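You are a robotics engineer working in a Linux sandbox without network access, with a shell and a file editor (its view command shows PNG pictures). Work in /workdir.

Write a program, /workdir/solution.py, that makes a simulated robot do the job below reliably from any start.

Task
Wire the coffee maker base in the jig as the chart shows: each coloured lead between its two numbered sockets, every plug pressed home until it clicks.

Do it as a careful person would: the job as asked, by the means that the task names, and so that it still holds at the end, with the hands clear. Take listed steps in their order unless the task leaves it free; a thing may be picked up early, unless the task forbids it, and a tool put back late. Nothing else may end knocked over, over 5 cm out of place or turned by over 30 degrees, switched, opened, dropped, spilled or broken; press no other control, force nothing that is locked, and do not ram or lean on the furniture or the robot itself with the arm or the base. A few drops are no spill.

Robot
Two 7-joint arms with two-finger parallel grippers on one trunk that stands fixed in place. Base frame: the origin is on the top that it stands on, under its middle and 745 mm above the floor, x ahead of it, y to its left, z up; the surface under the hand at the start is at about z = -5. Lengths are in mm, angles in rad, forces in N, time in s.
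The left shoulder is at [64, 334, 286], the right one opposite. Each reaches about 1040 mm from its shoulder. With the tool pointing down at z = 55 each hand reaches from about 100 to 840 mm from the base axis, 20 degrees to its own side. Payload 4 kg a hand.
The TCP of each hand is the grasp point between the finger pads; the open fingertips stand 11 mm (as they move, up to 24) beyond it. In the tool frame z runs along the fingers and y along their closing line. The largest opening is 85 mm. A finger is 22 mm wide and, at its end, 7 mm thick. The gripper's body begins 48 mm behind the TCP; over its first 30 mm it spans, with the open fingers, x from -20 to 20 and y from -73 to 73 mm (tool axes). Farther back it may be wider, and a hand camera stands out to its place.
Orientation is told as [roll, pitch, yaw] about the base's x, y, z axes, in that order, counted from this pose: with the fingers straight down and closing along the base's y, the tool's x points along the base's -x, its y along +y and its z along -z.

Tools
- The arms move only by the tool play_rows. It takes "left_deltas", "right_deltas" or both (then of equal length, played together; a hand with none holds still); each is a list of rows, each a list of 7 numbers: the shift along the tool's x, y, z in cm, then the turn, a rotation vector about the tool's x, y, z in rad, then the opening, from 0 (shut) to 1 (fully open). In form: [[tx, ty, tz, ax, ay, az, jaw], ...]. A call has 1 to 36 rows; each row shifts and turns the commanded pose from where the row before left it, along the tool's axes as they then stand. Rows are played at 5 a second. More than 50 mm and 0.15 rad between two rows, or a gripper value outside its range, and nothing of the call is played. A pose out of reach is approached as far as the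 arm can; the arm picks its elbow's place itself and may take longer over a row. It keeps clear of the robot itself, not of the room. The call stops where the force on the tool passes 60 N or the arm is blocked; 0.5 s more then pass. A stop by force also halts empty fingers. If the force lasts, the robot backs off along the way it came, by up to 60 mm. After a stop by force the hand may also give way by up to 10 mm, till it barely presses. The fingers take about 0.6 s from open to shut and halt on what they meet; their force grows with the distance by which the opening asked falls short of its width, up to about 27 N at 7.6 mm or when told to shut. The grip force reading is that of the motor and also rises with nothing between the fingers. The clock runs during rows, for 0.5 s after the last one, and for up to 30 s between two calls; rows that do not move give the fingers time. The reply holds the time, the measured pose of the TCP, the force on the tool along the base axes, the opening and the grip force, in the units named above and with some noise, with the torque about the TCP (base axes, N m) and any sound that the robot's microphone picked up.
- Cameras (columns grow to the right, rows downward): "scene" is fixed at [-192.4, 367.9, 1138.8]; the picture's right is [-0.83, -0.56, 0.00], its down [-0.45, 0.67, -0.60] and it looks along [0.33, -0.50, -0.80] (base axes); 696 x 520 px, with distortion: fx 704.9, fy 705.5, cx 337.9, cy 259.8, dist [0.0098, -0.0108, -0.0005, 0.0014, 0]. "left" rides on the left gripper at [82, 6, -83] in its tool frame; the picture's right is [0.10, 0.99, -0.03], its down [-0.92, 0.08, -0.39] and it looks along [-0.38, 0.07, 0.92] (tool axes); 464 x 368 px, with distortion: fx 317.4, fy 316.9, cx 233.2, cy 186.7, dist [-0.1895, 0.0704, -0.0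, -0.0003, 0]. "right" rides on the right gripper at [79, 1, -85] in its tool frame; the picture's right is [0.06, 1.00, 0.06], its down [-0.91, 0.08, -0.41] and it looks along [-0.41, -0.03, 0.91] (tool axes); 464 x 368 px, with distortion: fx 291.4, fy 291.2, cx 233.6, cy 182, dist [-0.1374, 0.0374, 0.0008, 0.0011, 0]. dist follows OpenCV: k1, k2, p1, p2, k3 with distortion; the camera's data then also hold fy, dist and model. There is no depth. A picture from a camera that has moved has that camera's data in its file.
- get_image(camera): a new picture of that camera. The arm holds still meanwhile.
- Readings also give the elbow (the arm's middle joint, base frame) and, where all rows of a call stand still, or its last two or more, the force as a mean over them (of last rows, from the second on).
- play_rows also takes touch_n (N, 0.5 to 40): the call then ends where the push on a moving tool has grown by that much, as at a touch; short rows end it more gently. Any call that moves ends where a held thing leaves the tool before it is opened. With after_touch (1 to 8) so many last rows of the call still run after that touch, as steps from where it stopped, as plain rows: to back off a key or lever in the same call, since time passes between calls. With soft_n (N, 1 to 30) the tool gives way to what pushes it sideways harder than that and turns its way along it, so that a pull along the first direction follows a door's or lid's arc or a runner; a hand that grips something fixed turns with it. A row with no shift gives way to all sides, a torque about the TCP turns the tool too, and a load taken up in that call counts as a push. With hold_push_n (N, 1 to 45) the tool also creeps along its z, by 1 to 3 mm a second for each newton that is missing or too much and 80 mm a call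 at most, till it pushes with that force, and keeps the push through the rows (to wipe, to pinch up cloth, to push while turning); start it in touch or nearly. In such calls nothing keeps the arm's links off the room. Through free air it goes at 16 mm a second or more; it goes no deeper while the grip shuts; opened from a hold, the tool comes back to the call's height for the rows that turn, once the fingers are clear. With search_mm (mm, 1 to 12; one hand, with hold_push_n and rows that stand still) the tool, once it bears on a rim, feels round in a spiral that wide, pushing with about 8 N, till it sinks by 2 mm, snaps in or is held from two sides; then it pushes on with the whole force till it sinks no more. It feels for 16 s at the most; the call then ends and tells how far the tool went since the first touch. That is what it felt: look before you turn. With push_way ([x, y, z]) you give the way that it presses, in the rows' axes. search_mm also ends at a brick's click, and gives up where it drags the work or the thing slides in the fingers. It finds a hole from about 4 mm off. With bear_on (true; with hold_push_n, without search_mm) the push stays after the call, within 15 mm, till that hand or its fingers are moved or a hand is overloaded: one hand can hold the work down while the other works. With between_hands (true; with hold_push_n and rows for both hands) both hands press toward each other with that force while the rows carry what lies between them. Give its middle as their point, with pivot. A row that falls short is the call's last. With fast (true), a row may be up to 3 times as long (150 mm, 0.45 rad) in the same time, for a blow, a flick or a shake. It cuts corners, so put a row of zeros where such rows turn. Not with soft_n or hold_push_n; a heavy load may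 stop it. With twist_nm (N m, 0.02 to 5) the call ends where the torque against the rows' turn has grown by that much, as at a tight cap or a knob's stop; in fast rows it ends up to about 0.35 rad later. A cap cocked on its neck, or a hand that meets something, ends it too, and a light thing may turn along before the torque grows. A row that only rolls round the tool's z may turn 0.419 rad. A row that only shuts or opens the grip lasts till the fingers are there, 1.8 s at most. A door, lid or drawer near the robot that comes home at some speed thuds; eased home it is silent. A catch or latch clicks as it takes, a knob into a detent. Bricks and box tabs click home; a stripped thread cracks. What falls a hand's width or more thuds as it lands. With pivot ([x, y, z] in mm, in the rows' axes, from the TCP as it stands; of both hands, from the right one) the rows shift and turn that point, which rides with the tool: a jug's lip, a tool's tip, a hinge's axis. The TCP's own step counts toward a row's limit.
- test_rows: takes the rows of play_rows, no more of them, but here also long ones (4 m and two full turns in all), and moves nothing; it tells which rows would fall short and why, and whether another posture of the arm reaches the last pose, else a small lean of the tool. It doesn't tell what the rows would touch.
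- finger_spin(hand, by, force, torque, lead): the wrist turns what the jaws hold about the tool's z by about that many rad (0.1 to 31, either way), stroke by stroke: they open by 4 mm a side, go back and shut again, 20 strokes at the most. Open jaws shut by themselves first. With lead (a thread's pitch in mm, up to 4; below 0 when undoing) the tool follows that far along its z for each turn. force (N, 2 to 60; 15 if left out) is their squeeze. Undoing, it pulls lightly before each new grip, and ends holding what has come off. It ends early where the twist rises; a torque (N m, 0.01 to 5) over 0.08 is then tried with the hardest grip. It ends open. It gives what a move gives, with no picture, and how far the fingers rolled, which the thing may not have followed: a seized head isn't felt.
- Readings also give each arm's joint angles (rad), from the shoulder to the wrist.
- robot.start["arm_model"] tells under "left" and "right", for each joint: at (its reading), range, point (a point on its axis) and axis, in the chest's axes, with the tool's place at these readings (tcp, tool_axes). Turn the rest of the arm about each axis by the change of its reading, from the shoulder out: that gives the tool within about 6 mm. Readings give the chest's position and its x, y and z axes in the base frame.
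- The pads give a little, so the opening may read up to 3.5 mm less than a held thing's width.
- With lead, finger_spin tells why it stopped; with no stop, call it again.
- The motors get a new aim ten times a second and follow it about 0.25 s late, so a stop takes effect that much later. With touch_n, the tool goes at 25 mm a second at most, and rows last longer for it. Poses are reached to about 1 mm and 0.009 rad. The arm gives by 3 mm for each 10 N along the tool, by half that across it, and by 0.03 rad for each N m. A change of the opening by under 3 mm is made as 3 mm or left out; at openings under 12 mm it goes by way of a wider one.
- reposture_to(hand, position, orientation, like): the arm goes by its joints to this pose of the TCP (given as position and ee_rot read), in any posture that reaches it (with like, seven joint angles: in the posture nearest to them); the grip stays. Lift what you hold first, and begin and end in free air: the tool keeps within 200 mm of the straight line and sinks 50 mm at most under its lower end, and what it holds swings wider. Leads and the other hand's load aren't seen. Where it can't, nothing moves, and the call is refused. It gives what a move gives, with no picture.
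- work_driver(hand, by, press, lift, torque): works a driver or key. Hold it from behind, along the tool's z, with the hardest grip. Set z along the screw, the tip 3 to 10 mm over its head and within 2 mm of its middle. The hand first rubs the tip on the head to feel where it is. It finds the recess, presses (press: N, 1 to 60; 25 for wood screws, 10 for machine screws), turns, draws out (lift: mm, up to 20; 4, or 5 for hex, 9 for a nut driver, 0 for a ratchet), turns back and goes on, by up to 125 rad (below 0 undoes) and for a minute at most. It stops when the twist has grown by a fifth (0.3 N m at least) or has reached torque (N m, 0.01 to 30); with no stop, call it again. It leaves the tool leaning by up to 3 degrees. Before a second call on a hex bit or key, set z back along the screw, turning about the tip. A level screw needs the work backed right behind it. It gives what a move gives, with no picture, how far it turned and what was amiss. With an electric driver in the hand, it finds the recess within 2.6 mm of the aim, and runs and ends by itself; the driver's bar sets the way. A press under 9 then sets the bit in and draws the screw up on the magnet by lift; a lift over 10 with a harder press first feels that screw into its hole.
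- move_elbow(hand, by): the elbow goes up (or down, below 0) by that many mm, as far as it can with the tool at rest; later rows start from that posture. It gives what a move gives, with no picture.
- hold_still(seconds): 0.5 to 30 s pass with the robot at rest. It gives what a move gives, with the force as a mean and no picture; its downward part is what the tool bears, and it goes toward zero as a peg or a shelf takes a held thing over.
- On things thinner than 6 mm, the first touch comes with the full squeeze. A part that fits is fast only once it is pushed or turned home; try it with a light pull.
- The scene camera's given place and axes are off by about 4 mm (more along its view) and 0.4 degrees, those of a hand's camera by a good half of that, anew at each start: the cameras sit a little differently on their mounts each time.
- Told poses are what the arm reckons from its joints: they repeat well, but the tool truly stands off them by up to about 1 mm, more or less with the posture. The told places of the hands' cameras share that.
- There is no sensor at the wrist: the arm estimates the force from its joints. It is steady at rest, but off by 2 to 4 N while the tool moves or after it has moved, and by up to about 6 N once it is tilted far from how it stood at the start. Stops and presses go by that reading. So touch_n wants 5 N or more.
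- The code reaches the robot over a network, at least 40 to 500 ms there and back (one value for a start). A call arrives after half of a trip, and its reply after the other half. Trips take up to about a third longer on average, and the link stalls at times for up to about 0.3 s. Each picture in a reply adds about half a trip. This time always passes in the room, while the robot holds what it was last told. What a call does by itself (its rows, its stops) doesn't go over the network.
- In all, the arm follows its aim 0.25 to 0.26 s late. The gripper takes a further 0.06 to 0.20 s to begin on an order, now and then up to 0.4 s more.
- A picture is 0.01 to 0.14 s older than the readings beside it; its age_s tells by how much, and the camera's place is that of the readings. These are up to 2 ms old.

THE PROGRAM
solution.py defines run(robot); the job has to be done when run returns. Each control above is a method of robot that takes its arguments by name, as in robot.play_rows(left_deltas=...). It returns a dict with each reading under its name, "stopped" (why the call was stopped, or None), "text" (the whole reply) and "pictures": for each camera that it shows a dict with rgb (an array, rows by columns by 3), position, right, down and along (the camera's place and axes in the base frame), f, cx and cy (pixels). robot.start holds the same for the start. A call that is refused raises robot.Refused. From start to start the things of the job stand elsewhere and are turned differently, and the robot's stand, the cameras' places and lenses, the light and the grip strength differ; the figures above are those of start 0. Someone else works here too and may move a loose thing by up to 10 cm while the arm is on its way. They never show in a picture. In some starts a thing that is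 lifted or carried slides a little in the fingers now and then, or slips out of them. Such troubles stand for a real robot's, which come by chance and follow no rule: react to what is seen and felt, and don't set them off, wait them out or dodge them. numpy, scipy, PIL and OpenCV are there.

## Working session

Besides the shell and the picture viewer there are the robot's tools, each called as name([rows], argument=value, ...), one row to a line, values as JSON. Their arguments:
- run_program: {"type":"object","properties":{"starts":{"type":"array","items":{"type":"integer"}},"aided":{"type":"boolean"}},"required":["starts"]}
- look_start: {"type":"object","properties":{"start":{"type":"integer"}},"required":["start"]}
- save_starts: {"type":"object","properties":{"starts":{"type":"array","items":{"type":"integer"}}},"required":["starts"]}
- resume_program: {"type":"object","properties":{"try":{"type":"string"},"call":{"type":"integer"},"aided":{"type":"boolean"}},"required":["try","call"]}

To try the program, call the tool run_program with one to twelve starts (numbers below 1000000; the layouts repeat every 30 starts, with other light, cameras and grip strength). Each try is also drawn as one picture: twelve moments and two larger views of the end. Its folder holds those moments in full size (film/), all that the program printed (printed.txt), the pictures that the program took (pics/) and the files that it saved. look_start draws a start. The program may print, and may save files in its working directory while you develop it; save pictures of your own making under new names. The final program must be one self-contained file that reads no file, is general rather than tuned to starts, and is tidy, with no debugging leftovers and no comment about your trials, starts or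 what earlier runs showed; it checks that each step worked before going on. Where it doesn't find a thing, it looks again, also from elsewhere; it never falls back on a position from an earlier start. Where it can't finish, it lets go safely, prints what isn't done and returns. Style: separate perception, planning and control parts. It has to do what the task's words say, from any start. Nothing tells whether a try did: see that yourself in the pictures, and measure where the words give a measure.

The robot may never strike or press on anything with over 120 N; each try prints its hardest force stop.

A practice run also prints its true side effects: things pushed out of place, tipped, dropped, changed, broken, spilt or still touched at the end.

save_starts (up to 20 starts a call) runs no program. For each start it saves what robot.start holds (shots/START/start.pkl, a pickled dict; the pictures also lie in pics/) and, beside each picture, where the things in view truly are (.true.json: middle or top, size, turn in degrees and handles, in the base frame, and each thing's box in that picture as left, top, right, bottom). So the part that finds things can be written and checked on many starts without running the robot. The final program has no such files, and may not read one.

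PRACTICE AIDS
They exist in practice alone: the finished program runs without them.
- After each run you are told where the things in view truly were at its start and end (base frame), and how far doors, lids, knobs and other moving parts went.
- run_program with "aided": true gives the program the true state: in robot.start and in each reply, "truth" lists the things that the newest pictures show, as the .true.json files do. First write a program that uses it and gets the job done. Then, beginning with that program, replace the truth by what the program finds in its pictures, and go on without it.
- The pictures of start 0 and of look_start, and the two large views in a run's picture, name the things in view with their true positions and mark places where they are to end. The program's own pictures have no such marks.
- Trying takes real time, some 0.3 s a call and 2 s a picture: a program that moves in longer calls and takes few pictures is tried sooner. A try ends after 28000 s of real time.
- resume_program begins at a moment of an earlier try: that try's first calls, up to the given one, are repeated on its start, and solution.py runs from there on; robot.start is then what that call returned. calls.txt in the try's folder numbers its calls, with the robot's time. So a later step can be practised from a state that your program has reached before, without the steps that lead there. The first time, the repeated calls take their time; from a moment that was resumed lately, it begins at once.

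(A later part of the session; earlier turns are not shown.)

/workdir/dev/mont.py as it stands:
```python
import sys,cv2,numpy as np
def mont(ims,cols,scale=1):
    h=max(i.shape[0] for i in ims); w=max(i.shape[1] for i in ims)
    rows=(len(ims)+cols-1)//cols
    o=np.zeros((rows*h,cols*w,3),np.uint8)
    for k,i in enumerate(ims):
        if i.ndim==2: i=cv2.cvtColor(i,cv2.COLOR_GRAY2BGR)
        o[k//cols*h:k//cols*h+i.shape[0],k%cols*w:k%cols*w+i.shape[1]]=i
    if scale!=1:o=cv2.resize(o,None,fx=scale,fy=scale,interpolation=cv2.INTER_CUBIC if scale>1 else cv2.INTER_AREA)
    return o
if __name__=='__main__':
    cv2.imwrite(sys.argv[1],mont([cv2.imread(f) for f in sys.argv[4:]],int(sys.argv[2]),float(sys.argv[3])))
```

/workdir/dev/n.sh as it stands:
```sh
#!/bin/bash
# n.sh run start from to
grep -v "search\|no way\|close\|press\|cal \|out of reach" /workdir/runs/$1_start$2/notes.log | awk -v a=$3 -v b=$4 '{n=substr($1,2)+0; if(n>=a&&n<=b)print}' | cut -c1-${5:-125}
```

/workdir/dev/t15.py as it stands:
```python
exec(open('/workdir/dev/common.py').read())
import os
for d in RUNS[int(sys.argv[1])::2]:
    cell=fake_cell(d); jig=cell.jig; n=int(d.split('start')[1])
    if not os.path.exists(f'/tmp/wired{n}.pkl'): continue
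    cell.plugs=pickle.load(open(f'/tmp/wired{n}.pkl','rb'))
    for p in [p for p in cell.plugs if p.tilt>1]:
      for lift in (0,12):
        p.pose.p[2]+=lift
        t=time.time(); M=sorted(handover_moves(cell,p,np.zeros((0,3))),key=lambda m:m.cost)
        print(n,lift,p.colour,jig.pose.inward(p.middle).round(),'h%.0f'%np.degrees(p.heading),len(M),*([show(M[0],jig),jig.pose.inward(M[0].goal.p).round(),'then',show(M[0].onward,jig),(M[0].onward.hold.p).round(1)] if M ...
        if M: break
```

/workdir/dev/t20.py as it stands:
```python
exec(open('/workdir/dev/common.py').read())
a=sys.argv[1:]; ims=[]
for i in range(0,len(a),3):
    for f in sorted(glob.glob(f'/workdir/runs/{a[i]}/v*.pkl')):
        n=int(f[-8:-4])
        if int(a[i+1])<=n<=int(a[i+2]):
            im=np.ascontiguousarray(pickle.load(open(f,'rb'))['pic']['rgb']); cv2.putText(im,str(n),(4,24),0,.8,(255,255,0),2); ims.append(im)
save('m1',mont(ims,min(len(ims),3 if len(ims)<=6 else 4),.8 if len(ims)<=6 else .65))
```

run_program(starts=[91,93,94,103,104,105,106,108,110,111,113,114], aided=true)

```text
start 91: the program ran to its end; ended at 643 s after 299 calls; force stops 0; side effects: none; picture: runs/021_start91/film.png
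truly, at the start (base frame, mm): brown lead middle [260.0, 72.0, 9.0]; brown plug middle [234.0, -9.0, 21.0], turned 178.0 degrees; brown plug middle [280.0, -10.0, 21.0], turned 178.0 degrees; blue lead middle [360.0, 68.0, 9.0]; blue plug middle [334.0, -12.0, 21.0], turned 178.0 degrees; blue plug middle [380.0, -14.0, 21.0], turned 178.0 degrees; red lead middle [239.0, -448.0, 9.0]; red plug middle [220.0, -366.0, 21.0], turned -2.0 degrees; red plug middle [266.0, -368.0, 21.0], turned -2.0 degrees; green lead middle [340.0, -452.0, 9.0]; green plug middle [320.0, -370.0, 21.0], turned -2.0 degrees; green plug middle [366.0, -372.0, 21.0], turned -2.0 degrees; crate middle [350.0, -694.0, 36.0], turned -21.0 degrees; wiring chart middle [588.0, -263.0, 130.0], turned -80.0 degrees; crate middle [659.0, -719.0, 36.0], turned -101.0 degrees
truly, at the end (base frame, mm): brown lead middle [193.0, -92.0, 26.0]; brown plug middle [244.0, -171.0, 52.0], turned -120.0 degrees; brown plug middle [255.0, -104.0, 52.0], turned -150.0 degrees; blue lead middle [371.0, -147.0, 46.0]; blue plug middle [304.0, -105.0, 52.0], turned 165.0 degrees; blue plug middle [334.0, -271.0, 52.0], turned 150.0 degrees; red lead middle [193.0, -292.0, 32.0]; red plug middle [243.0, -216.0, 52.0], turned -60.0 degrees; red plug middle [264.0, -276.0, 52.0], turned -30.0 degrees; green lead middle [350.0, -225.0, 49.0]; green plug middle [311.0, -200.0, 52.0], turned 14.0 degrees; green plug middle [353.0, -113.0, 52.0], turned 60.0 degrees; crate middle [414.0, 358.0, 36.0], turned 6.0 degrees; crate middle [350.0, -694.0, 36.0], turned -21.0 degrees; crate middle [709.0, 284.0, 62.0], turned -91.0 degrees
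All leads are wired.

start 93: the program ran to its end; ended at 492 s after 289 calls; force stops 1, the hardest at 60 N; side effects: none; picture: runs/021_start93/film.png
truly, at the start (base frame, mm): brown lead middle [288.0, 83.0, 3.0]; brown plug middle [256.0, 4.0, 16.0], turned 174.0 degrees; brown plug middle [304.0, -1.0, 16.0], turned 174.0 degrees; blue lead middle [394.0, 72.0, 3.0]; blue plug middle [363.0, -6.0, 16.0], turned 174.0 degrees; blue plug middle [411.0, -11.0, 16.0], turned 174.0 degrees; red lead middle [236.0, -436.0, 3.0]; red plug middle [220.0, -353.0, 16.0], turned -6.0 degrees; red plug middle [269.0, -358.0, 16.0], turned -6.0 degrees; green lead middle [343.0, -447.0, 3.0]; green plug middle [327.0, -363.0, 16.0], turned -6.0 degrees; green plug middle [375.0, -368.0, 16.0], turned -6.0 degrees; wiring chart middle [557.0, -205.0, 120.0], turned -95.0 degrees; crate middle [324.0, -726.0, 27.0], turned -16.0 degrees; crate middle [647.0, -727.0, 27.0], turned 88.0 degrees
truly, at the end (base frame, mm): brown lead middle [209.0, -78.0, 22.0]; brown plug middle [258.0, -158.0, 48.0], turned -120.0 degrees; brown plug middle [274.0, -87.0, 49.0], turned -150.0 degrees; blue lead middle [387.0, -141.0, 44.0]; blue plug middle [327.0, -92.0, 49.0], turned 150.0 degrees; blue plug middle [346.0, -270.0, 49.0], turned 165.0 degrees; red lead middle [195.0, -279.0, 31.0]; red plug middle [253.0, -206.0, 48.0], turned -60.0 degrees; red plug middle [271.0, -270.0, 49.0], turned -45.0 degrees; green lead middle [359.0, -224.0, 46.0]; green plug middle [327.0, -193.0, 48.0], turned 15.0 degrees; green plug middle [375.0, -104.0, 49.0], turned 30.0 degrees; crate middle [465.0, 354.0, 27.0], turned -3.0 degrees; crate middle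 [324.0, -726.0, 27.0], turned -16.0 degrees
All leads are wired.

start 94: the program ran to its end; ended at 471 s after 280 calls; force stops 0; side effects: none; picture: runs/021_start94/film.png
truly, at the start (base frame, mm): brown lead middle [273.0, 55.0, 5.0]; brown plug middle [257.0, -28.0, 18.0], turned -175.0 degrees; brown plug middle [304.0, -24.0, 18.0], turned -175.0 degrees; blue lead middle [375.0, 64.0, 5.0]; blue plug middle [359.0, -19.0, 18.0], turned -175.0 degrees; blue plug middle [406.0, -15.0, 18.0], turned -175.0 degrees; red lead middle [318.0, -464.0, 5.0]; red plug middle [288.0, -385.0, 18.0], turned 5.0 degrees; red plug middle [334.0, -381.0, 18.0], turned 5.0 degrees; green lead middle [420.0, -455.0, 5.0]; green plug middle [390.0, -376.0, 18.0], turned 5.0 degrees; green plug middle [436.0, -372.0, 18.0], turned 5.0 degrees; wiring chart middle [612.0, -110.0, 127.0], turned -99.0 degrees; crate middle [448.0, -740.0, 28.0], turned 6.0 degrees; crate middle [755.0, -589.0, 28.0], turned -83.0 degrees
truly, at the end (base frame, mm): brown lead middle [221.0, -118.0, 28.0]; brown plug middle [288.0, -187.0, 49.0], turned -120.0 degrees; brown plug middle [290.0, -119.0, 49.0], turned -135.0 degrees; blue lead middle [412.0, -148.0, 44.0]; blue plug middle [341.0, -113.0, 49.0], turned 165.0 degrees; blue plug middle [391.0, -278.0, 49.0], turned 165.0 degrees; red lead middle [279.0, -331.0, 32.0]; red plug middle [293.0, -234.0, 49.0], turned -30.0 degrees; red plug middle [324.0, -291.0, 49.0], turned 15.0 degrees; green lead middle [399.0, -232.0, 47.0]; green plug middle [360.0, -208.0, 49.0], turned 29.0 degrees; green plug middle [389.0, -116.0, 49.0], turned 44.0 degrees; crate middle [407.0, 341.0, 28.0], turned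 12.0 degrees; crate middle [694.0, 321.0, 53.0], turned -84.0 degrees; crate middle [448.0, -740.0, 28.0], turned 6.0 degrees
All leads are wired.

start 103: the program ran to its end; ended at 564 s after 280 calls; force stops 0; side effects: none; picture: runs/021_start103/film.png
truly, at the start (base frame, mm): brown lead middle [274.0, 46.0, 5.0]; brown plug middle [256.0, -37.0, 17.0], turned -176.0 degrees; brown plug middle [303.0, -34.0, 17.0], turned -176.0 degrees; blue lead middle [378.0, 52.0, 5.0]; blue plug middle [360.0, -30.0, 17.0], turned -176.0 degrees; blue plug middle [408.0, -27.0, 17.0], turned -176.0 degrees; red lead middle [307.0, -474.0, 5.0]; red plug middle [279.0, -395.0, 17.0], turned 4.0 degrees; red plug middle [326.0, -392.0, 17.0], turned 4.0 degrees; green lead middle [412.0, -468.0, 5.0]; green plug middle [383.0, -388.0, 17.0], turned 4.0 degrees; green plug middle [430.0, -385.0, 17.0], turned 4.0 degrees; crate middle [467.0, -739.0, 27.0], turned -8.0 degrees; wiring chart middle [638.0, -124.0, 123.0], turned -83.0 degrees; crate middle [762.0, -655.0, 27.0], turned -84.0 degrees
truly, at the end (base frame, mm): brown lead middle [221.0, -125.0, 23.0]; brown plug middle [284.0, -197.0, 49.0], turned -120.0 degrees; brown plug middle [287.0, -127.0, 49.0], turned -135.0 degrees; blue lead middle [407.0, -159.0, 43.0]; blue plug middle [339.0, -123.0, 49.0], turned 165.0 degrees; blue plug middle [387.0, -291.0, 49.0], turned 165.0 degrees; red lead middle [273.0, -342.0, 32.0]; red plug middle [288.0, -245.0, 49.0], turned -30.0 degrees; red plug middle [318.0, -304.0, 49.0], turned 15.0 degrees; green lead middle [394.0, -244.0, 47.0]; green plug middle [356.0, -219.0, 49.0], turned 30.0 degrees; green plug middle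 [388.0, -127.0, 49.0], turned 45.0 degrees; crate middle [331.0, 332.0, 27.0], turned 4.0 degrees; crate middle [467.0, -739.0, 27.0], turned -8.0 degrees
All leads are wired.

start 104: the program ran to its end; ended at 484 s after 280 calls; force stops 0; side effects: none; picture: runs/021_start104/film.png
truly, at the start (base frame, mm): brown lead middle [250.0, 29.0, 1.0]; brown plug middle [224.0, -50.0, 12.0], turned 176.0 degrees; brown plug middle [266.0, -53.0, 12.0], turned 176.0 degrees; blue lead middle [342.0, 23.0, 1.0]; blue plug middle [316.0, -56.0, 12.0], turned 176.0 degrees; blue plug middle [358.0, -59.0, 12.0], turned 176.0 degrees; red lead middle [217.0, -489.0, 1.0]; red plug middle [202.0, -407.0, 12.0], turned -4.0 degrees; red plug middle [244.0, -410.0, 12.0], turned -4.0 degrees; green lead middle [310.0, -495.0, 1.0]; green plug middle [294.0, -413.0, 12.0], turned -4.0 degrees; green plug middle [336.0, -415.0, 12.0], turned -4.0 degrees; wiring chart middle [514.0, -219.0, 132.0], turned -99.0 degrees; crate middle [270.0, -764.0, 26.0], turned -29.0 degrees; crate middle [640.0, -755.0, 26.0], turned -92.0 degrees
truly, at the end (base frame, mm): brown lead middle [177.0, -137.0, 17.0]; brown plug middle [229.0, -214.0, 40.0], turned -120.0 degrees; brown plug middle [241.0, -152.0, 40.0], turned -150.0 degrees; blue lead middle [349.0, -187.0, 31.0]; blue plug middle [286.0, -154.0, 40.0], turned 165.0 degrees; blue plug middle [310.0, -308.0, 40.0], turned 150.0 degrees; red lead middle [183.0, -333.0, 19.0]; red plug middle [227.0, -255.0, 40.0], turned -60.0 degrees; red plug middle [246.0, -311.0, 41.0], turned -15.0 degrees; green lead middle [331.0, -273.0, 38.0]; green plug middle [291.0, -241.0, 40.0], turned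 30.0 degrees; green plug middle [329.0, -163.0, 40.0], turned 45.0 degrees; crate middle [425.0, 323.0, 26.0], turned -3.0 degrees; crate middle [270.0, -764.0, 26.0], turned -29.0 degrees; crate middle [708.0, 266.0, 50.0], turned -94.0 degrees
All leads are wired.

start 105: the program ran to its end; ended at 496 s after 290 calls; force stops 0; side effects: none; picture: runs/021_start105/film.png
truly, at the start (base frame, mm): brown lead middle [190.0, 119.0, 2.0]; brown plug middle [168.0, 38.0, 14.0], turned -180.0 degrees; brown plug middle [214.0, 38.0, 14.0], turned -180.0 degrees; blue lead middle [291.0, 120.0, 2.0]; blue plug middle [269.0, 39.0, 14.0], turned -180.0 degrees; blue plug middle [315.0, 39.0, 14.0], turned -180.0 degrees; red lead middle [194.0, -401.0, 2.0]; red plug middle [170.0, -320.0, 14.0], turned 0.0 degrees; red plug middle [216.0, -320.0, 14.0], turned 0.0 degrees; green lead middle [295.0, -400.0, 2.0]; green plug middle [271.0, -320.0, 14.0], turned 0.0 degrees; green plug middle [317.0, -319.0, 14.0], turned 0.0 degrees; wiring chart middle [512.0, -28.0, 116.0], turned -89.0 degrees; crate middle [631.0, -643.0, 25.0], turned -91.0 degrees; crate middle [313.0, -655.0, 25.0], turned 53.0 degrees
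truly, at the end (base frame, mm): brown lead middle [143.0, -34.0, 28.0]; brown plug middle [186.0, -123.0, 45.0], turned -135.0 degrees; brown plug middle [196.0, -55.0, 45.0], turned 180.0 degrees; blue lead middle [309.0, -93.0, 40.0]; blue plug middle [243.0, -55.0, 45.0], turned 165.0 degrees; blue plug middle [280.0, -220.0, 45.0], turned 165.0 degrees; red lead middle [170.0, -267.0, 28.0]; red plug middle [188.0, -170.0, 45.0], turned -30.0 degrees; red plug middle [214.0, -229.0, 45.0], turned 15.0 degrees; green lead middle [293.0, -176.0, 42.0]; green plug middle [255.0, -149.0, 45.0], turned 29.0 degrees; green plug middle [291.0, -62.0, 45.0], turned 45.0 degrees; crate middle [313.0, -655.0, 25.0], turned 53.0 degrees; crate middle [615.0, 369.0, 55.0], turned -89.0 degrees; crate middle [323.0, 424.0, 25.0], turned -9.0 degrees; wiring chart middle [512.0, -28.0, 116.0], turned -89.0 degrees
All leads are wired.

start 106: the program ran to its end; ended at 571 s after 298 calls; force stops 0; side effects: none; picture: runs/021_start106/film.png
truly, at the start (base frame, mm): brown lead middle [241.0, 108.0, 5.0]; brown plug middle [222.0, 26.0, 16.0], turned -179.0 degrees; brown plug middle [264.0, 27.0, 16.0], turned -179.0 degrees; blue lead middle [333.0, 110.0, 5.0]; blue plug middle [315.0, 29.0, 16.0], turned -179.0 degrees; blue plug middle [357.0, 30.0, 16.0], turned -179.0 degrees; red lead middle [254.0, -411.0, 5.0]; red plug middle [231.0, -331.0, 16.0], turned 1.0 degrees; red plug middle [273.0, -330.0, 16.0], turned 2.0 degrees; green lead middle [347.0, -409.0, 5.0]; green plug middle [324.0, -329.0, 16.0], turned 1.0 degrees; green plug middle [366.0, -328.0, 16.0], turned 2.0 degrees; wiring chart middle [620.0, -139.0,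 133.0], turned -90.0 degrees; crate middle [664.0, -670.0, 96.0], turned -95.0 degrees; crate middle [326.0, -666.0, 34.0], turned 26.0 degrees
truly, at the end (base frame, mm): brown lead middle [187.0, -60.0, 21.0]; brown plug middle [242.0, -136.0, 44.0], turned -120.0 degrees; brown plug middle [248.0, -74.0, 44.0], turned -150.0 degrees; blue lead middle [362.0, -100.0, 33.0]; blue plug middle [293.0, -72.0, 44.0], turned 165.0 degrees; blue plug middle [331.0, -223.0, 44.0], turned 150.0 degrees; red lead middle [196.0, -252.0, 21.0]; red plug middle [243.0, -177.0, 44.0], turned -60.0 degrees; red plug middle [266.0, -232.0, 44.0], turned -30.0 degrees; green lead middle [349.0, -184.0, 41.0]; green plug middle [305.0, -158.0, 44.0], turned 30.0 degrees; green plug middle [337.0, -77.0, 44.0], turned 59.0 degrees; crate middle [326.0, -666.0, 34.0], turned 26.0 degrees; crate middle [641.0, 372.0, 54.0], turned -101.0 degrees
All leads are wired.

start 108: the program ran to its end; ended at 553 s after 315 calls; force stops 0; side effects: none; picture: runs/021_start108/film.png
truly, at the start (base frame, mm): brown lead middle [225.0, -22.0, 3.0]; brown plug middle [197.0, -101.0, 16.0], turned 177.0 degrees; brown plug middle [244.0, -104.0, 16.0], turned 177.0 degrees; blue lead middle [347.0, -45.0, 3.0]; blue plug middle [300.0, -107.0, 16.0], turned 177.0 degrees; blue plug middle [345.0, -130.0, 16.0], turned 132.0 degrees; red lead middle [195.0, -542.0, 3.0]; red plug middle [176.0, -459.0, 16.0], turned -3.0 degrees; red plug middle [223.0, -462.0, 16.0], turned -3.0 degrees; green lead middle [299.0, -548.0, 3.0]; green plug middle [280.0, -465.0, 16.0], turned -3.0 degrees; green plug middle [327.0, -468.0, 16.0], turned -3.0 degrees;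 wiring chart middle [554.0, -262.0, 136.0], turned -81.0 degrees; crate middle [354.0, 266.0, 31.0], turned -12.0 degrees; crate middle [320.0, -792.0, 31.0], turned 6.0 degrees
truly, at the end (base frame, mm): brown lead middle [154.0, -184.0, 21.0]; brown plug middle [205.0, -264.0, 47.0], turned -120.0 degrees; brown plug middle [217.0, -194.0, 47.0], turned -150.0 degrees; blue lead middle [330.0, -240.0, 42.0]; blue plug middle [269.0, -197.0, 47.0], turned 150.0 degrees; blue plug middle [295.0, -369.0, 47.0], turned 165.0 degrees; red lead middle [207.0, -415.0, 33.0]; red plug middle [206.0, -312.0, 47.0], turned -1.0 degrees; red plug middle [228.0, -373.0, 47.0], turned 30.0 degrees; green lead middle [308.0, -322.0, 44.0]; green plug middle [274.0, -294.0, 47.0], turned 30.0 degrees; green plug middle [317.0, -206.0, 47.0], turned 45.0 degrees; crate middle [354.0, 266.0, 31.0], turned -12.0 degrees; crate middle [320.0, -792.0, 31.0], turned 6.0 degrees; crate middle [664.0, 224.0, 52.0], turned -95.0 degrees
All leads are wired.

start 110: the program ran to its end; ended at 632 s after 372 calls; force stops 0; side effects: none; picture: runs/021_start110/film.png
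truly, at the start (base frame, mm): brown lead middle [236.0, 95.0, 9.0]; brown plug middle [211.0, 14.0, 21.0], turned 178.0 degrees; brown plug middle [257.0, 13.0, 21.0], turned 178.0 degrees; blue lead middle [338.0, 92.0, 9.0]; blue plug middle [313.0, 11.0, 21.0], turned 178.0 degrees; blue plug middle [360.0, 10.0, 21.0], turned 178.0 degrees; red lead middle [222.0, -426.0, 9.0]; red plug middle [201.0, -344.0, 21.0], turned -2.0 degrees; red plug middle [248.0, -345.0, 21.0], turned -2.0 degrees; green lead middle [367.0, -390.0, 5.0]; green plug middle [303.0, -347.0, 21.0], turned -2.0 degrees; green plug middle [357.0, -315.0, 10.0], turned 108.0 degrees; wiring chart middle [596.0, -141.0, 142.0], turned -74.0 degrees; crate middle [313.0, -680.0, 35.0], turned 6.0 degrees; crate middle [645.0, -652.0, 35.0], turned -99.0 degrees
truly, at the end (base frame, mm): brown lead middle [171.0, -69.0, 26.0]; brown plug middle [223.0, -148.0, 52.0], turned -120.0 degrees; brown plug middle [234.0, -79.0, 52.0], turned -150.0 degrees; blue lead middle [347.0, -117.0, 47.0]; blue plug middle [285.0, -81.0, 52.0], turned 150.0 degrees; blue plug middle [315.0, -249.0, 52.0], turned 165.0 degrees; red lead middle [174.0, -271.0, 33.0]; red plug middle [222.0, -193.0, 52.0], turned -60.0 degrees; red plug middle [245.0, -254.0, 52.0], turned -30.0 degrees; green lead middle [327.0, -200.0, 50.0]; green plug middle [292.0, -176.0, 52.0], turned 15.0 degrees; green plug middle [333.0, -88.0, 52.0], turned 60.0 degrees; crate middle [313.0, -680.0, 35.0], turned 6.0 degrees; crate middle [378.0, 384.0, 35.0], turned -4.0 degrees; crate middle [671.0, 307.0, 55.0], turned -90.0 degrees
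All leads are wired.

start 111: the program ran to its end; ended at 472 s after 268 calls; force stops 0; side effects: none; picture: runs/021_start111/film.png
truly, at the start (base frame, mm): brown lead middle [224.0, 112.0, 7.0]; brown plug middle [202.0, 31.0, 19.0], turned -180.0 degrees; brown plug middle [248.0, 31.0, 19.0], turned -180.0 degrees; blue lead middle [324.0, 112.0, 7.0]; blue plug middle [302.0, 31.0, 19.0], turned -180.0 degrees; blue plug middle [347.0, 31.0, 19.0], turned -180.0 degrees; red lead middle [226.0, -408.0, 7.0]; red plug middle [203.0, -327.0, 19.0], turned 0.0 degrees; red plug middle [249.0, -327.0, 19.0], turned 0.0 degrees; green lead middle [326.0, -408.0, 7.0]; green plug middle [303.0, -327.0, 19.0], turned 0.0 degrees; green plug middle [348.0, -327.0, 19.0], turned 0.0 degrees; wiring chart middle [631.0, -94.0, 131.0], turned -99.0 degrees; crate middle [349.0, -655.0, 32.0], turned 10.0 degrees; crate middle [650.0, -624.0, 32.0], turned -79.0 degrees
truly, at the end (base frame, mm): brown lead middle [166.0, -53.0, 24.0]; brown plug middle [219.0, -131.0, 49.0], turned -120.0 degrees; brown plug middle [228.0, -64.0, 50.0], turned -150.0 degrees; blue lead middle [337.0, -95.0, 44.0]; blue plug middle [276.0, -64.0, 49.0], turned 165.0 degrees; blue plug middle [311.0, -226.0, 49.0], turned 165.0 degrees; red lead middle [167.0, -246.0, 28.0]; red plug middle [220.0, -175.0, 49.0], turned -60.0 degrees; red plug middle [242.0, -233.0, 49.0], turned -45.0 degrees; green lead middle [326.0, -184.0, 46.0]; green plug middle [287.0, -156.0, 49.0], turned 30.0 degrees; green plug middle [323.0, -70.0, 50.0], turned 45.0 degrees; crate middle [634.0, 368.0, 93.0], turned -94.0 degrees; crate middle [349.0, -655.0, 32.0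], turned 10.0 degrees; crate middle [317.0, 433.0, 32.0], turned 3.0 degrees
All leads are wired.

start 113: the program ran to its end; ended at 530 s after 285 calls; force stops 0; side effects: none; picture: runs/021_start113/film.png
truly, at the start (base frame, mm): brown lead middle [251.0, 139.0, 6.0]; brown plug middle [235.0, 57.0, 17.0], turned -176.0 degrees; brown plug middle [279.0, 60.0, 17.0], turned -176.0 degrees; blue lead middle [346.0, 146.0, 6.0]; blue plug middle [331.0, 64.0, 17.0], turned -176.0 degrees; blue plug middle [374.0, 67.0, 17.0], turned -176.0 degrees; red lead middle [289.0, -379.0, 6.0]; red plug middle [262.0, -300.0, 17.0], turned 4.0 degrees; red plug middle [305.0, -297.0, 17.0], turned 4.0 degrees; green lead middle [385.0, -372.0, 6.0]; green plug middle [357.0, -293.0, 17.0], turned 4.0 degrees; green plug middle [401.0, -290.0, 17.0], turned 4.0 degrees; wiring chart middle [541.0, -7.0, 129.0], turned -94.0 degrees; crate middle [432.0, -628.0, 30.0], turned 4.0 degrees; crate middle [727.0, -507.0, 30.0], turned -83.0 degrees
truly, at the end (base frame, mm): brown lead middle [200.0, -35.0, 22.0]; brown plug middle [264.0, -104.0, 46.0], turned -120.0 degrees; brown plug middle [266.0, -40.0, 46.0], turned -135.0 degrees; blue lead middle [384.0, -63.0, 38.0]; blue plug middle [313.0, -35.0, 46.0], turned 165.0 degrees; blue plug middle [360.0, -190.0, 46.0], turned 150.0 degrees; red lead middle [222.0, -222.0, 24.0]; red plug middle [266.0, -146.0, 46.0], turned -60.0 degrees; red plug middle [293.0, -201.0, 46.0], turned -30.0 degrees; green lead middle [374.0, -147.0, 44.0]; green plug middle [330.0, -124.0, 46.0], turned 30.0 degrees; green plug middle [359.0, -38.0, 47.0], turned 60.0 degrees; crate middle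 [326.0, 420.0, 30.0], turned 3.0 degrees; crate middle [432.0, -628.0, 30.0], turned 4.0 degrees; crate middle [666.0, 395.0, 57.0], turned -85.0 degrees; wiring chart middle [541.0, -7.0, 129.0], turned -94.0 degrees
All leads are wired.

start 114: the program ran to its end; ended at 1167 s after 686 calls; force stops 0; side effects: none; picture: runs/021_start114/film.png
truly, at the start (base frame, mm): brown lead middle [266.0, 45.0, 8.0]; brown plug middle [238.0, -34.0, 19.0], turned 175.0 degrees; brown plug middle [280.0, -37.0, 19.0], turned 175.0 degrees; blue lead middle [370.0, 17.0, 10.0]; blue plug middle [331.0, -42.0, 19.0], turned 175.0 degrees; blue plug middle [390.0, -77.0, 10.0], turned -87.0 degrees; red lead middle [222.0, -472.0, 8.0]; red plug middle [207.0, -390.0, 19.0], turned -5.0 degrees; red plug middle [250.0, -394.0, 19.0], turned -5.0 degrees; green lead middle [315.0, -480.0, 8.0]; green plug middle [301.0, -398.0, 19.0], turned -5.0 degrees; green plug middle [343.0, -401.0, 19.0], turned -5.0 degrees; wiring chart middle [560.0, -219.0, 123.0], turned -100.0 degrees; crate middle [276.0, -731.0, 32.0], turned -27.0 degrees; crate middle [631.0, -740.0, 32.0], turned -85.0 degrees; crate middle [706.0, 228.0, 62.0], turned -96.0 degrees
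truly, at the end (base frame, mm): brown lead middle [188.0, -120.0, 24.0]; brown plug middle [239.0, -197.0, 48.0], turned -120.0 degrees; brown plug middle [252.0, -136.0, 48.0], turned -150.0 degrees; blue lead middle [390.0, -114.0, 13.0]; blue plug middle [299.0, -139.0, 48.0], turned 150.0 degrees; blue plug middle [437.0, -168.0, 8.0], turned 44.0 degrees; red lead middle [185.0, -312.0, 27.0]; red plug middle [236.0, -239.0, 48.0], turned -60.0 degrees; red plug middle [254.0, -295.0, 48.0], turned -30.0 degrees; green lead middle [339.0, -253.0, 45.0]; green plug middle [302.0, -226.0, 48.0], turned 45.0 degrees; green plug middle [342.0, -148.0, 48.0], turned 60.0 degrees; crate middle [276.0, -731.0, 32.0], turned -27.0 degrees
Leads not wired: blue (no hand can take a blue plug).
```

```bash
cd /workdir && grep -n "passe\|60" runs/021_start93/calls.log | grep -i "force" | grep -v "as much as was asked" | cut -c1-400; grep SETBACK runs/021_start{91,93,105,106,108,110,113}/notes.log; dev/n.sh 021 114 150 800 140 | grep -v "aim\|entry\|probe\|unwound"
```

```text
102:#102 224s t=170.3 play_rows left 17 {'touch_n': 37.7} p[275.2, -90.7, 74.1] F[1.5, 0.0, 1.6] w15.2 q[1.27, 0.68, 0.26, 1.74, -0.24, 0.76, 0.16] ['heard: snap', 'stops so far: 1, the hardest at 60 N', 'stopped in row 12 (left hand): the force on the tool passed its limit at 60 N (the readings are from after the stop); the commanded pose is now the measured one']
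runs/021_start110/notes.log:#70 SETBACK a brown plug seems to have been moved
runs/021_start110/notes.log:#111 SETBACK a brown plug seems to have been moved
#169 in err[0.04 0.08 -0.36] yaw0 tilt0/1
#177 measure left 2 0.22 1.00 1.97 err[-0.16 -0.33 0.50] yaw-0 tilt0/0
#180 MOVE red 3.3 r x-25>5 h-120 x t20/20 turn43
#187 grip 13.10 13.22 [0.0 0.1 -1.2] [48.0] err[-0.16 -0.33 0.50] yaw-0 tilt0/1
#197 in err[-0.47 -0.67 -0.19] yaw0 tilt0/1
#205 measure right 2 0.18 1.00 2.00 err[-0.78 -0.05 0.47] yaw-0 tilt0/0
#206 MOVE green 5.1 r x25>8 h-45 x t10/10 turn50
#213 grip 13.10 13.22 [-1.9 -0.5 -0.6] [47.8] err[-0.78 -0.05 0.48] yaw-0 tilt0/0
#224 in err[-0.02 0.12 -0.18] yaw0 tilt0/0
#232 measure right 2 0.19 1.00 2.00 err[-0.24 0.29 0.52] yaw-0 tilt0/0
#233 MOVE green 2.6 r x68>7 h-30 x t0/0 turn170
#240 grip 13.10 13.22 [1.1 2.1 -1.2] [48.3] err[-0.25 0.29 0.52] yaw-0 tilt0/0
#251 in err[0.39 -0.00 -0.17] yaw0 tilt0/0
#266 measure right 4 0.19 0.17 4.00 err[-0.47 -0.36 0.16] yaw2 tilt89/88
#274 measure left 2 0.24 1.00 2.00 err[-0.42 0.61 0.54] yaw-1 tilt0/0
#275 MOVE blue 2.7 l x25>2 h60 x t0/0 turn-24
#282 grip 13.10 13.22 [-0.6 -0.8 1.2] [47.8] err[-0.42 0.62 0.54] yaw-1 tilt0/0
#297 in err[-0.32 -0.21 -0.14] yaw-1 tilt0/0
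#311 measure left 4 0.19 0.18 4.00 err[-0.05 -0.36 -0.00] yaw-2 tilt89/90
#312 MOVE blue 20.5 l x93>0 h98 x t0/0 turn-30 s28 to[140.8 172.9]
#319 grip 1.60 13.22 [-0.30 -0.70 0.80] [48.0] err[-1.05 -0.35 -0.00] yaw-3 tilt89/90
#324 laid err[-1.2 1.9 -5.1] yaw-75 tilt89/123
#338 measure left 4 0.16 0.07 4.00 err[-0.71 -0.01 0.35] yaw-1 tilt90/90
#339 MOVE blue 20.8 l x145>0 h89 x t0/0 turn-75 s12 to[115.6 224.4]
#346 grip 1.30 13.22 [-1.2 0.9 1.8] [47.3] err[-0.71 -0.01 0.35] yaw1 tilt90/89
#351 laid err[-2.3 -0.7 0.2] yaw-12 tilt89/90
#368 measure left 5 0.24 0.04 4.00 err[-0.57 -0.50 -0.07] yaw-0 tilt90/90
#369 MOVE blue 22.2 l x127>0 h-131 x t0/0 turn75 s3 to[106.8 243.4]
#376 grip 0.00 13.22 [-0.1 1.1 3.9] [34.3] err[-8.6 5.5 -1.1] yaw1 tilt90/90
#381 laid err[-21.8 14.5 1.3] yaw78 tilt90/90
#398 measure left 5 0.26 0.05 4.00 err[-0.44 -0.44 0.47] yaw-0 tilt90/90
#399 MOVE blue 21.8 l x129>0 h-168 x t0/0 turn-105 s3 to[146.6 108.8]
#406 grip 5.60 13.22 [-0.7 -0.2 1.6] [46.1] err[-0.44 -0.44 0.48] yaw-0 tilt90/90
#411 laid err[0.23 -0.17 0.68] yaw-1 tilt90/90
#430 measure right 5 0.26 0.07 4.00 err[-0.22 0.29 -0.26] yaw1 tilt91/90
#433 MOVE blue 22.8 l x150>0 h-99 x t0/0 turn-45 s3 to[150.5 84.4]
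#440 grip 5.60 13.22 [-0.8 0.7 2.1] [45.9] err[-0.22 0.29 -0.26] yaw1 tilt91/91
#445 laid err[0.17 -0.21 0.44] yaw1 tilt91/91
#461 measure right 4 0.25 0.16 4.00 err[-0.44 0.34 -0.46] yaw2 tilt96/98
#464 MOVE blue 9.7 l x148>0 h174 x t9/48 turn-40 at[88.5 143.7 85.3] then 0.0 r x148>6 h75 x t96/0 turn-99
#470 met [1.6 1.2 7.6]
#471 SETBACK the fingers met something beside a blue plug
#496 measure left 4 0.31 0.12 4.00 err[-0.80 0.48 0.80] yaw3 tilt91/90
#497 MOVE blue 12.3 l x147>0 h-173 x t7/31 turn-40 at[88.3 143.5 85.0] then 0.0 r x147>6 h90 x t91/0 turn-96
#503 met [-0.5 -1.5 7.4]
#504 SETBACK the left hand didn't arrive (stopped in row 3 (left hand): the held thing left the tool; the commanded pose is now the measured
#516 measure left 4 0.34 0.11 4.00 err[-0.68 0.49 0.75] yaw-0 tilt99/100
#516 SETBACK no hand can take a blue plug
#528 measure left 4 0.29 0.13 4.00 err[-0.60 0.70 0.62] yaw1 tilt100/100
#528 SETBACK no hand can take a blue plug
#540 measure left 4 0.32 0.13 4.00 err[-0.52 0.53 0.42] yaw-2 tilt98/100
#540 SETBACK no hand can take a blue plug
#552 measure left 4 0.29 0.13 4.00 err[-0.71 0.44 1.05] yaw0 tilt100/100
#552 SETBACK no hand can take a blue plug
#564 measure left 4 0.33 0.14 4.00 err[-0.62 0.40 0.39] yaw-3 tilt98/100
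#564 SETBACK no hand can take a blue plug
#576 measure left 4 0.31 0.13 4.00 err[-0.65 0.56 0.81] yaw1 tilt100/100
#576 SETBACK no hand can take a blue plug
#601 measure left 4 0.33 0.13 4.00 err[-0.50 0.51 0.77] yaw-2 tilt98/100
#601 SETBACK no hand can take a blue plug
#613 measure left 4 0.34 0.13 4.00 err[-0.58 0.59 0.57] yaw-1 tilt99/100
#613 SETBACK no hand can take a blue plug
#625 measure left 4 0.29 0.13 4.00 err[-0.67 0.80 0.51] yaw1 tilt100/100
#625 SETBACK no hand can take a blue plug
#637 measure left 4 0.36 0.13 4.00 err[-0.57 0.46 0.51] yaw-2 tilt98/100
#637 SETBACK no hand can take a blue plug
#649 measure left 4 0.30 0.14 4.00 err[-0.58 0.69 0.78] yaw1 tilt100/100
#649 SETBACK no hand can take a blue plug
#661 measure left 4 0.33 0.14 4.00 err[-0.67 0.51 0.46] yaw-3 tilt98/100
#661 SETBACK no hand can take a blue plug
#673 measure left 4 0.29 0.13 4.00 err[-0.74 0.52 0.69] yaw1 tilt100/100
#673 SETBACK no hand can take a blue plug
```

```bash
cd /workdir; grep -c "no way" runs/021_start114/notes.log; grep "no way" runs/021_start114/notes.log | cut -c1-150 | head -8; OMP_NUM_THREADS=1 python3 dev/t20.py 021_start114 257 260 021_start114 302 302 021_start114 329 329 021_start114 356 356 021_start114 418 418 021_start114 452 455 021_start114 467 467 021_start114 500 500 021_start114 507 510
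```

```text
0
```

View /workdir/dev/m1.png

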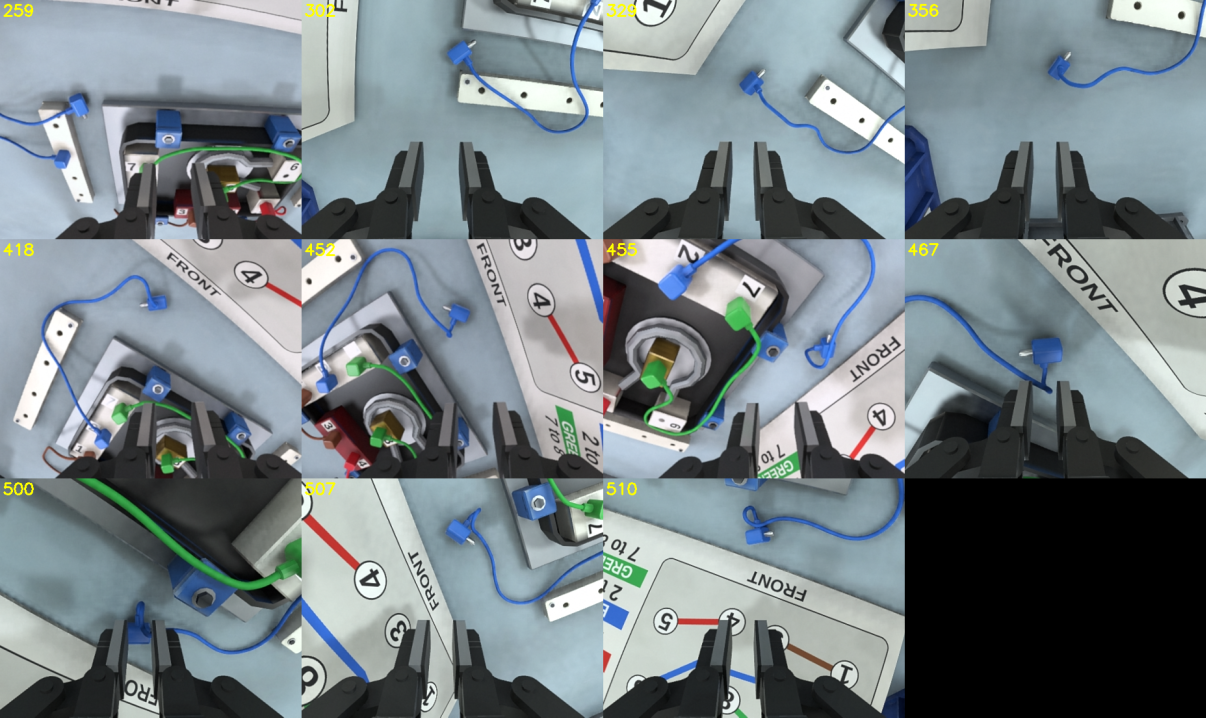

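```bash
cd /workdir && cat dev/plan.sh dev/common.py; ls dev/*.py | tr '\n' ' '
```

```text
cd /workdir; export OMP_NUM_THREADS=1; (timeout 550 python3 dev/t15.py 0 > /tmp/a0.txt 2>&1 & timeout 550 python3 dev/t15.py 1 > /tmp/a1.txt 2>&1; wait); cat /tmp/a0.txt /tmp/a1.txt | cut -c1-170
import glob,pickle,sys,json,time
sys.path.insert(0,'/workdir/dev')
for _f in sorted(glob.glob('/workdir/src/*.py')): exec(compile(open(_f).read(),_f,'exec'))
from mont import mont
np.set_printoptions(precision=2,suppress=True,linewidth=160)
def save(name,rgb): cv2.imwrite('/workdir/dev/'+name+'.png',np.ascontiguousarray(rgb[...,::-1]) if rgb.ndim==3 else rgb)
def gridded(v,frame,hx,hy,step,g=10):
    im=np.ascontiguousarray(sample(v.rgb,v.project(plane_grid(frame,hx,hy,step))))
    im=(255*(im/255.)**.7).astype(np.uint8); o=im.copy()
    for x in range(-hx//g*g+g,hx,g):
        X=int(round((x+hx)/step)); cv2.line(o,(X,0),(X,9999),(255,255,0),1)
        if x%(2*g)==0: cv2.putText(im,str(x),(X-10,12),0,.4,(255,0,255),1); cv2.putText(o,str(x),(X-10,12),0,.4,(255,0,255),1)
    for y in range(-hy//g*g+g,hy,g):
        Y=int(round((y+hy)/step)); cv2.line(o,(0,Y),(9999,Y),(255,255,0),1)
        if y%(2*g)==0: cv2.putText(im,str(y),(0,Y+4),0,.4,(255,0,255),1); cv2.putText(o,str(y),(0,Y+4),0,.4,(255,0,255),1)
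    return cv2.addWeighted(im,.75,o,.25,0)
def load_run(d):
    """views of a run, with the final mounts and jig"""
    D=[pickle.load(open(f,'rb')) for f in sorted(glob.glob(d+'/v*.pkl'))]
    M={}
    for x in D:
        M.setdefault(x['side'],Mount()).twist=x['twist']
    V=[]
    for x in D:
        v=View(x['pic'],M[x['side']],Pose(x['p'],x['R']),x['w']); v.tag=x['tag']; v.truth=x['truth']; v.side=x['side']; V.append(v)
    J=[x['jig'] for x in D if x['jig'] is not None]
    for m in M.values(): balance_colours([v for v in V if v.mount is m][:6],Jig(J[-1]))
    return V,Jig(J[-1])
RUNS=sorted(glob.glob('/workdir/runs/00[89]_*'))
def DBG(*a): print(*[np.round(x,2) if not isinstance(x,str) else x for x in a],end=" | ")
def vs_truth(plug,T):
    c=plug.at((0,4,5)); t=min([t for t in T if t['name']==plug.colour+' plug'],key=lambda t:norm(c-t['centre']))
    R=plug.pose.R
    return f"d{np.round(c-t['centre'],1)} yaw{np.degrees(wrap(heading(R[:,0])+np.pi-np.radians(t['yaw']))):.0f} tilt {np.degrees(np.arccos(R[2,2])):.0f}/{t['tilt']}"
class FakeRobot:
    def __init__(s,n): s.start=pickle.load(open(f'/workdir/shots/{n%30}/start.pkl','rb'))
def fake_cell(d):
    n=int(d.split('start')[1]); f=f'/tmp/cell{n}.pkl'
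    import os
    cell=Cell(FakeRobot(n))
    if not os.path.exists(f):
        V,jig=load_run(d); v=[v for v in V if v.tag=='chart'][0]
        T=[t for t in v.truth if 'chart' in t['name']][0]
        F=Pose((*T['centre'][:2],T['foot_top_z'][0]),rot_z(np.radians(T['yaw']+90)))@Pose((-T['size'][1]/2,0,0),rot((0,-CHART_SLOPE,0)))
        chart=Chart(F,T['size'][0]/420,{'brown': [1, 3], 'red': [4, 5], 'blue': [2, 6], 'green': [7, 8]})
        P=[]
        for t in [t for v in V for t in v.truth if 'plug' in t['name']]:
            c=t['name'].split()[0]
            if any(norm(p.middle-t['centre'])<15 for p in P): continue
            g=[v for v in V if isinstance(v.tag,dict) and norm(np.subtract(v.tag['centre'],t['centre']))<5]
            if t['tilt']: P.append(find_plugs(g,jig,c,np.array(t['centre']),25)[0].plug)
            else:
                R=rot_z(np.radians(t['yaw']+180)); P.append(Plug(c,Pose(t['centre']-R@(0,4,5)*jig.scale,R),jig.scale))
        pickle.dump((jig.state,chart,P),open(f,'wb'))
    st,cell.chart,cell.plugs=pickle.load(open(f,'rb')); cell.survey=Survey(Jig(st))
    for p in cell.plugs: p.winding=first_winding(cell.jig,p,cell.mate(p))
    return cell
def show(m,jig):
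    a=m.plug.pose@m.hold; b=m.goal@m.hold
    return f"{m.cost:.1f} {m.arm.side[0]} x{jig.pose.inward(m.plug.middle)[0]:.0f}>{m.socket} h{np.degrees(heading(m.goal.R[:,1])):.0f} {'y' if abs(m.hold.R[1,1])>.5 else 'x'} t{np.degrees(np.arccos(min(1,-a.R[2,2]))):.0f}/{np.degrees(np.arccos(min(1,-b.R[2,2]))):.0f} turn{m.turn and round(np.degrees(m.turn))}"
def note(*a): print(*a)
def run_views(name):
    d='/workdir/runs/'+name; V,jig=load_run(d)
    return dict(zip([int(f[-8:-4]) for f in sorted(glob.glob(d+'/v*.pkl'))],V)),jig
def true_upright(v,jig,colour,near):
    t=min([t for t in v.truth if t['name']==colour+' plug'],key=lambda t:norm(np.subtract(t['centre'],near)))
    R=rot_z(np.radians(t['yaw']+180)); return Plug(colour,Pose(t['centre']-R@(0,4,5)*jig.scale,R),jig.scale)
dev/cam0.py dev/common.py dev/e_hang.py dev/e_lying.py dev/ed.py dev/hooks.py dev/lib0.py dev/lint.py dev/mont.py dev/run_collect.py dev/st.py dev/st2.py dev/t1.py dev/t10.py dev/t11.py dev/t12.py dev/t13.py dev/t14.py dev/t15.py dev/t16.py dev/t17.py dev/t18.py dev/t19.py dev/t2.py dev/t20.py dev/t21.py dev/t22.py dev/t23.py dev/t24.py dev/t25.py dev/t26.py dev/t27.py dev/t3.py dev/t30.py dev/t31.py dev/t4.py dev/t5.py dev/t6.py dev/t7.py dev/t8.py dev/t9.py dev/x1.py 
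```

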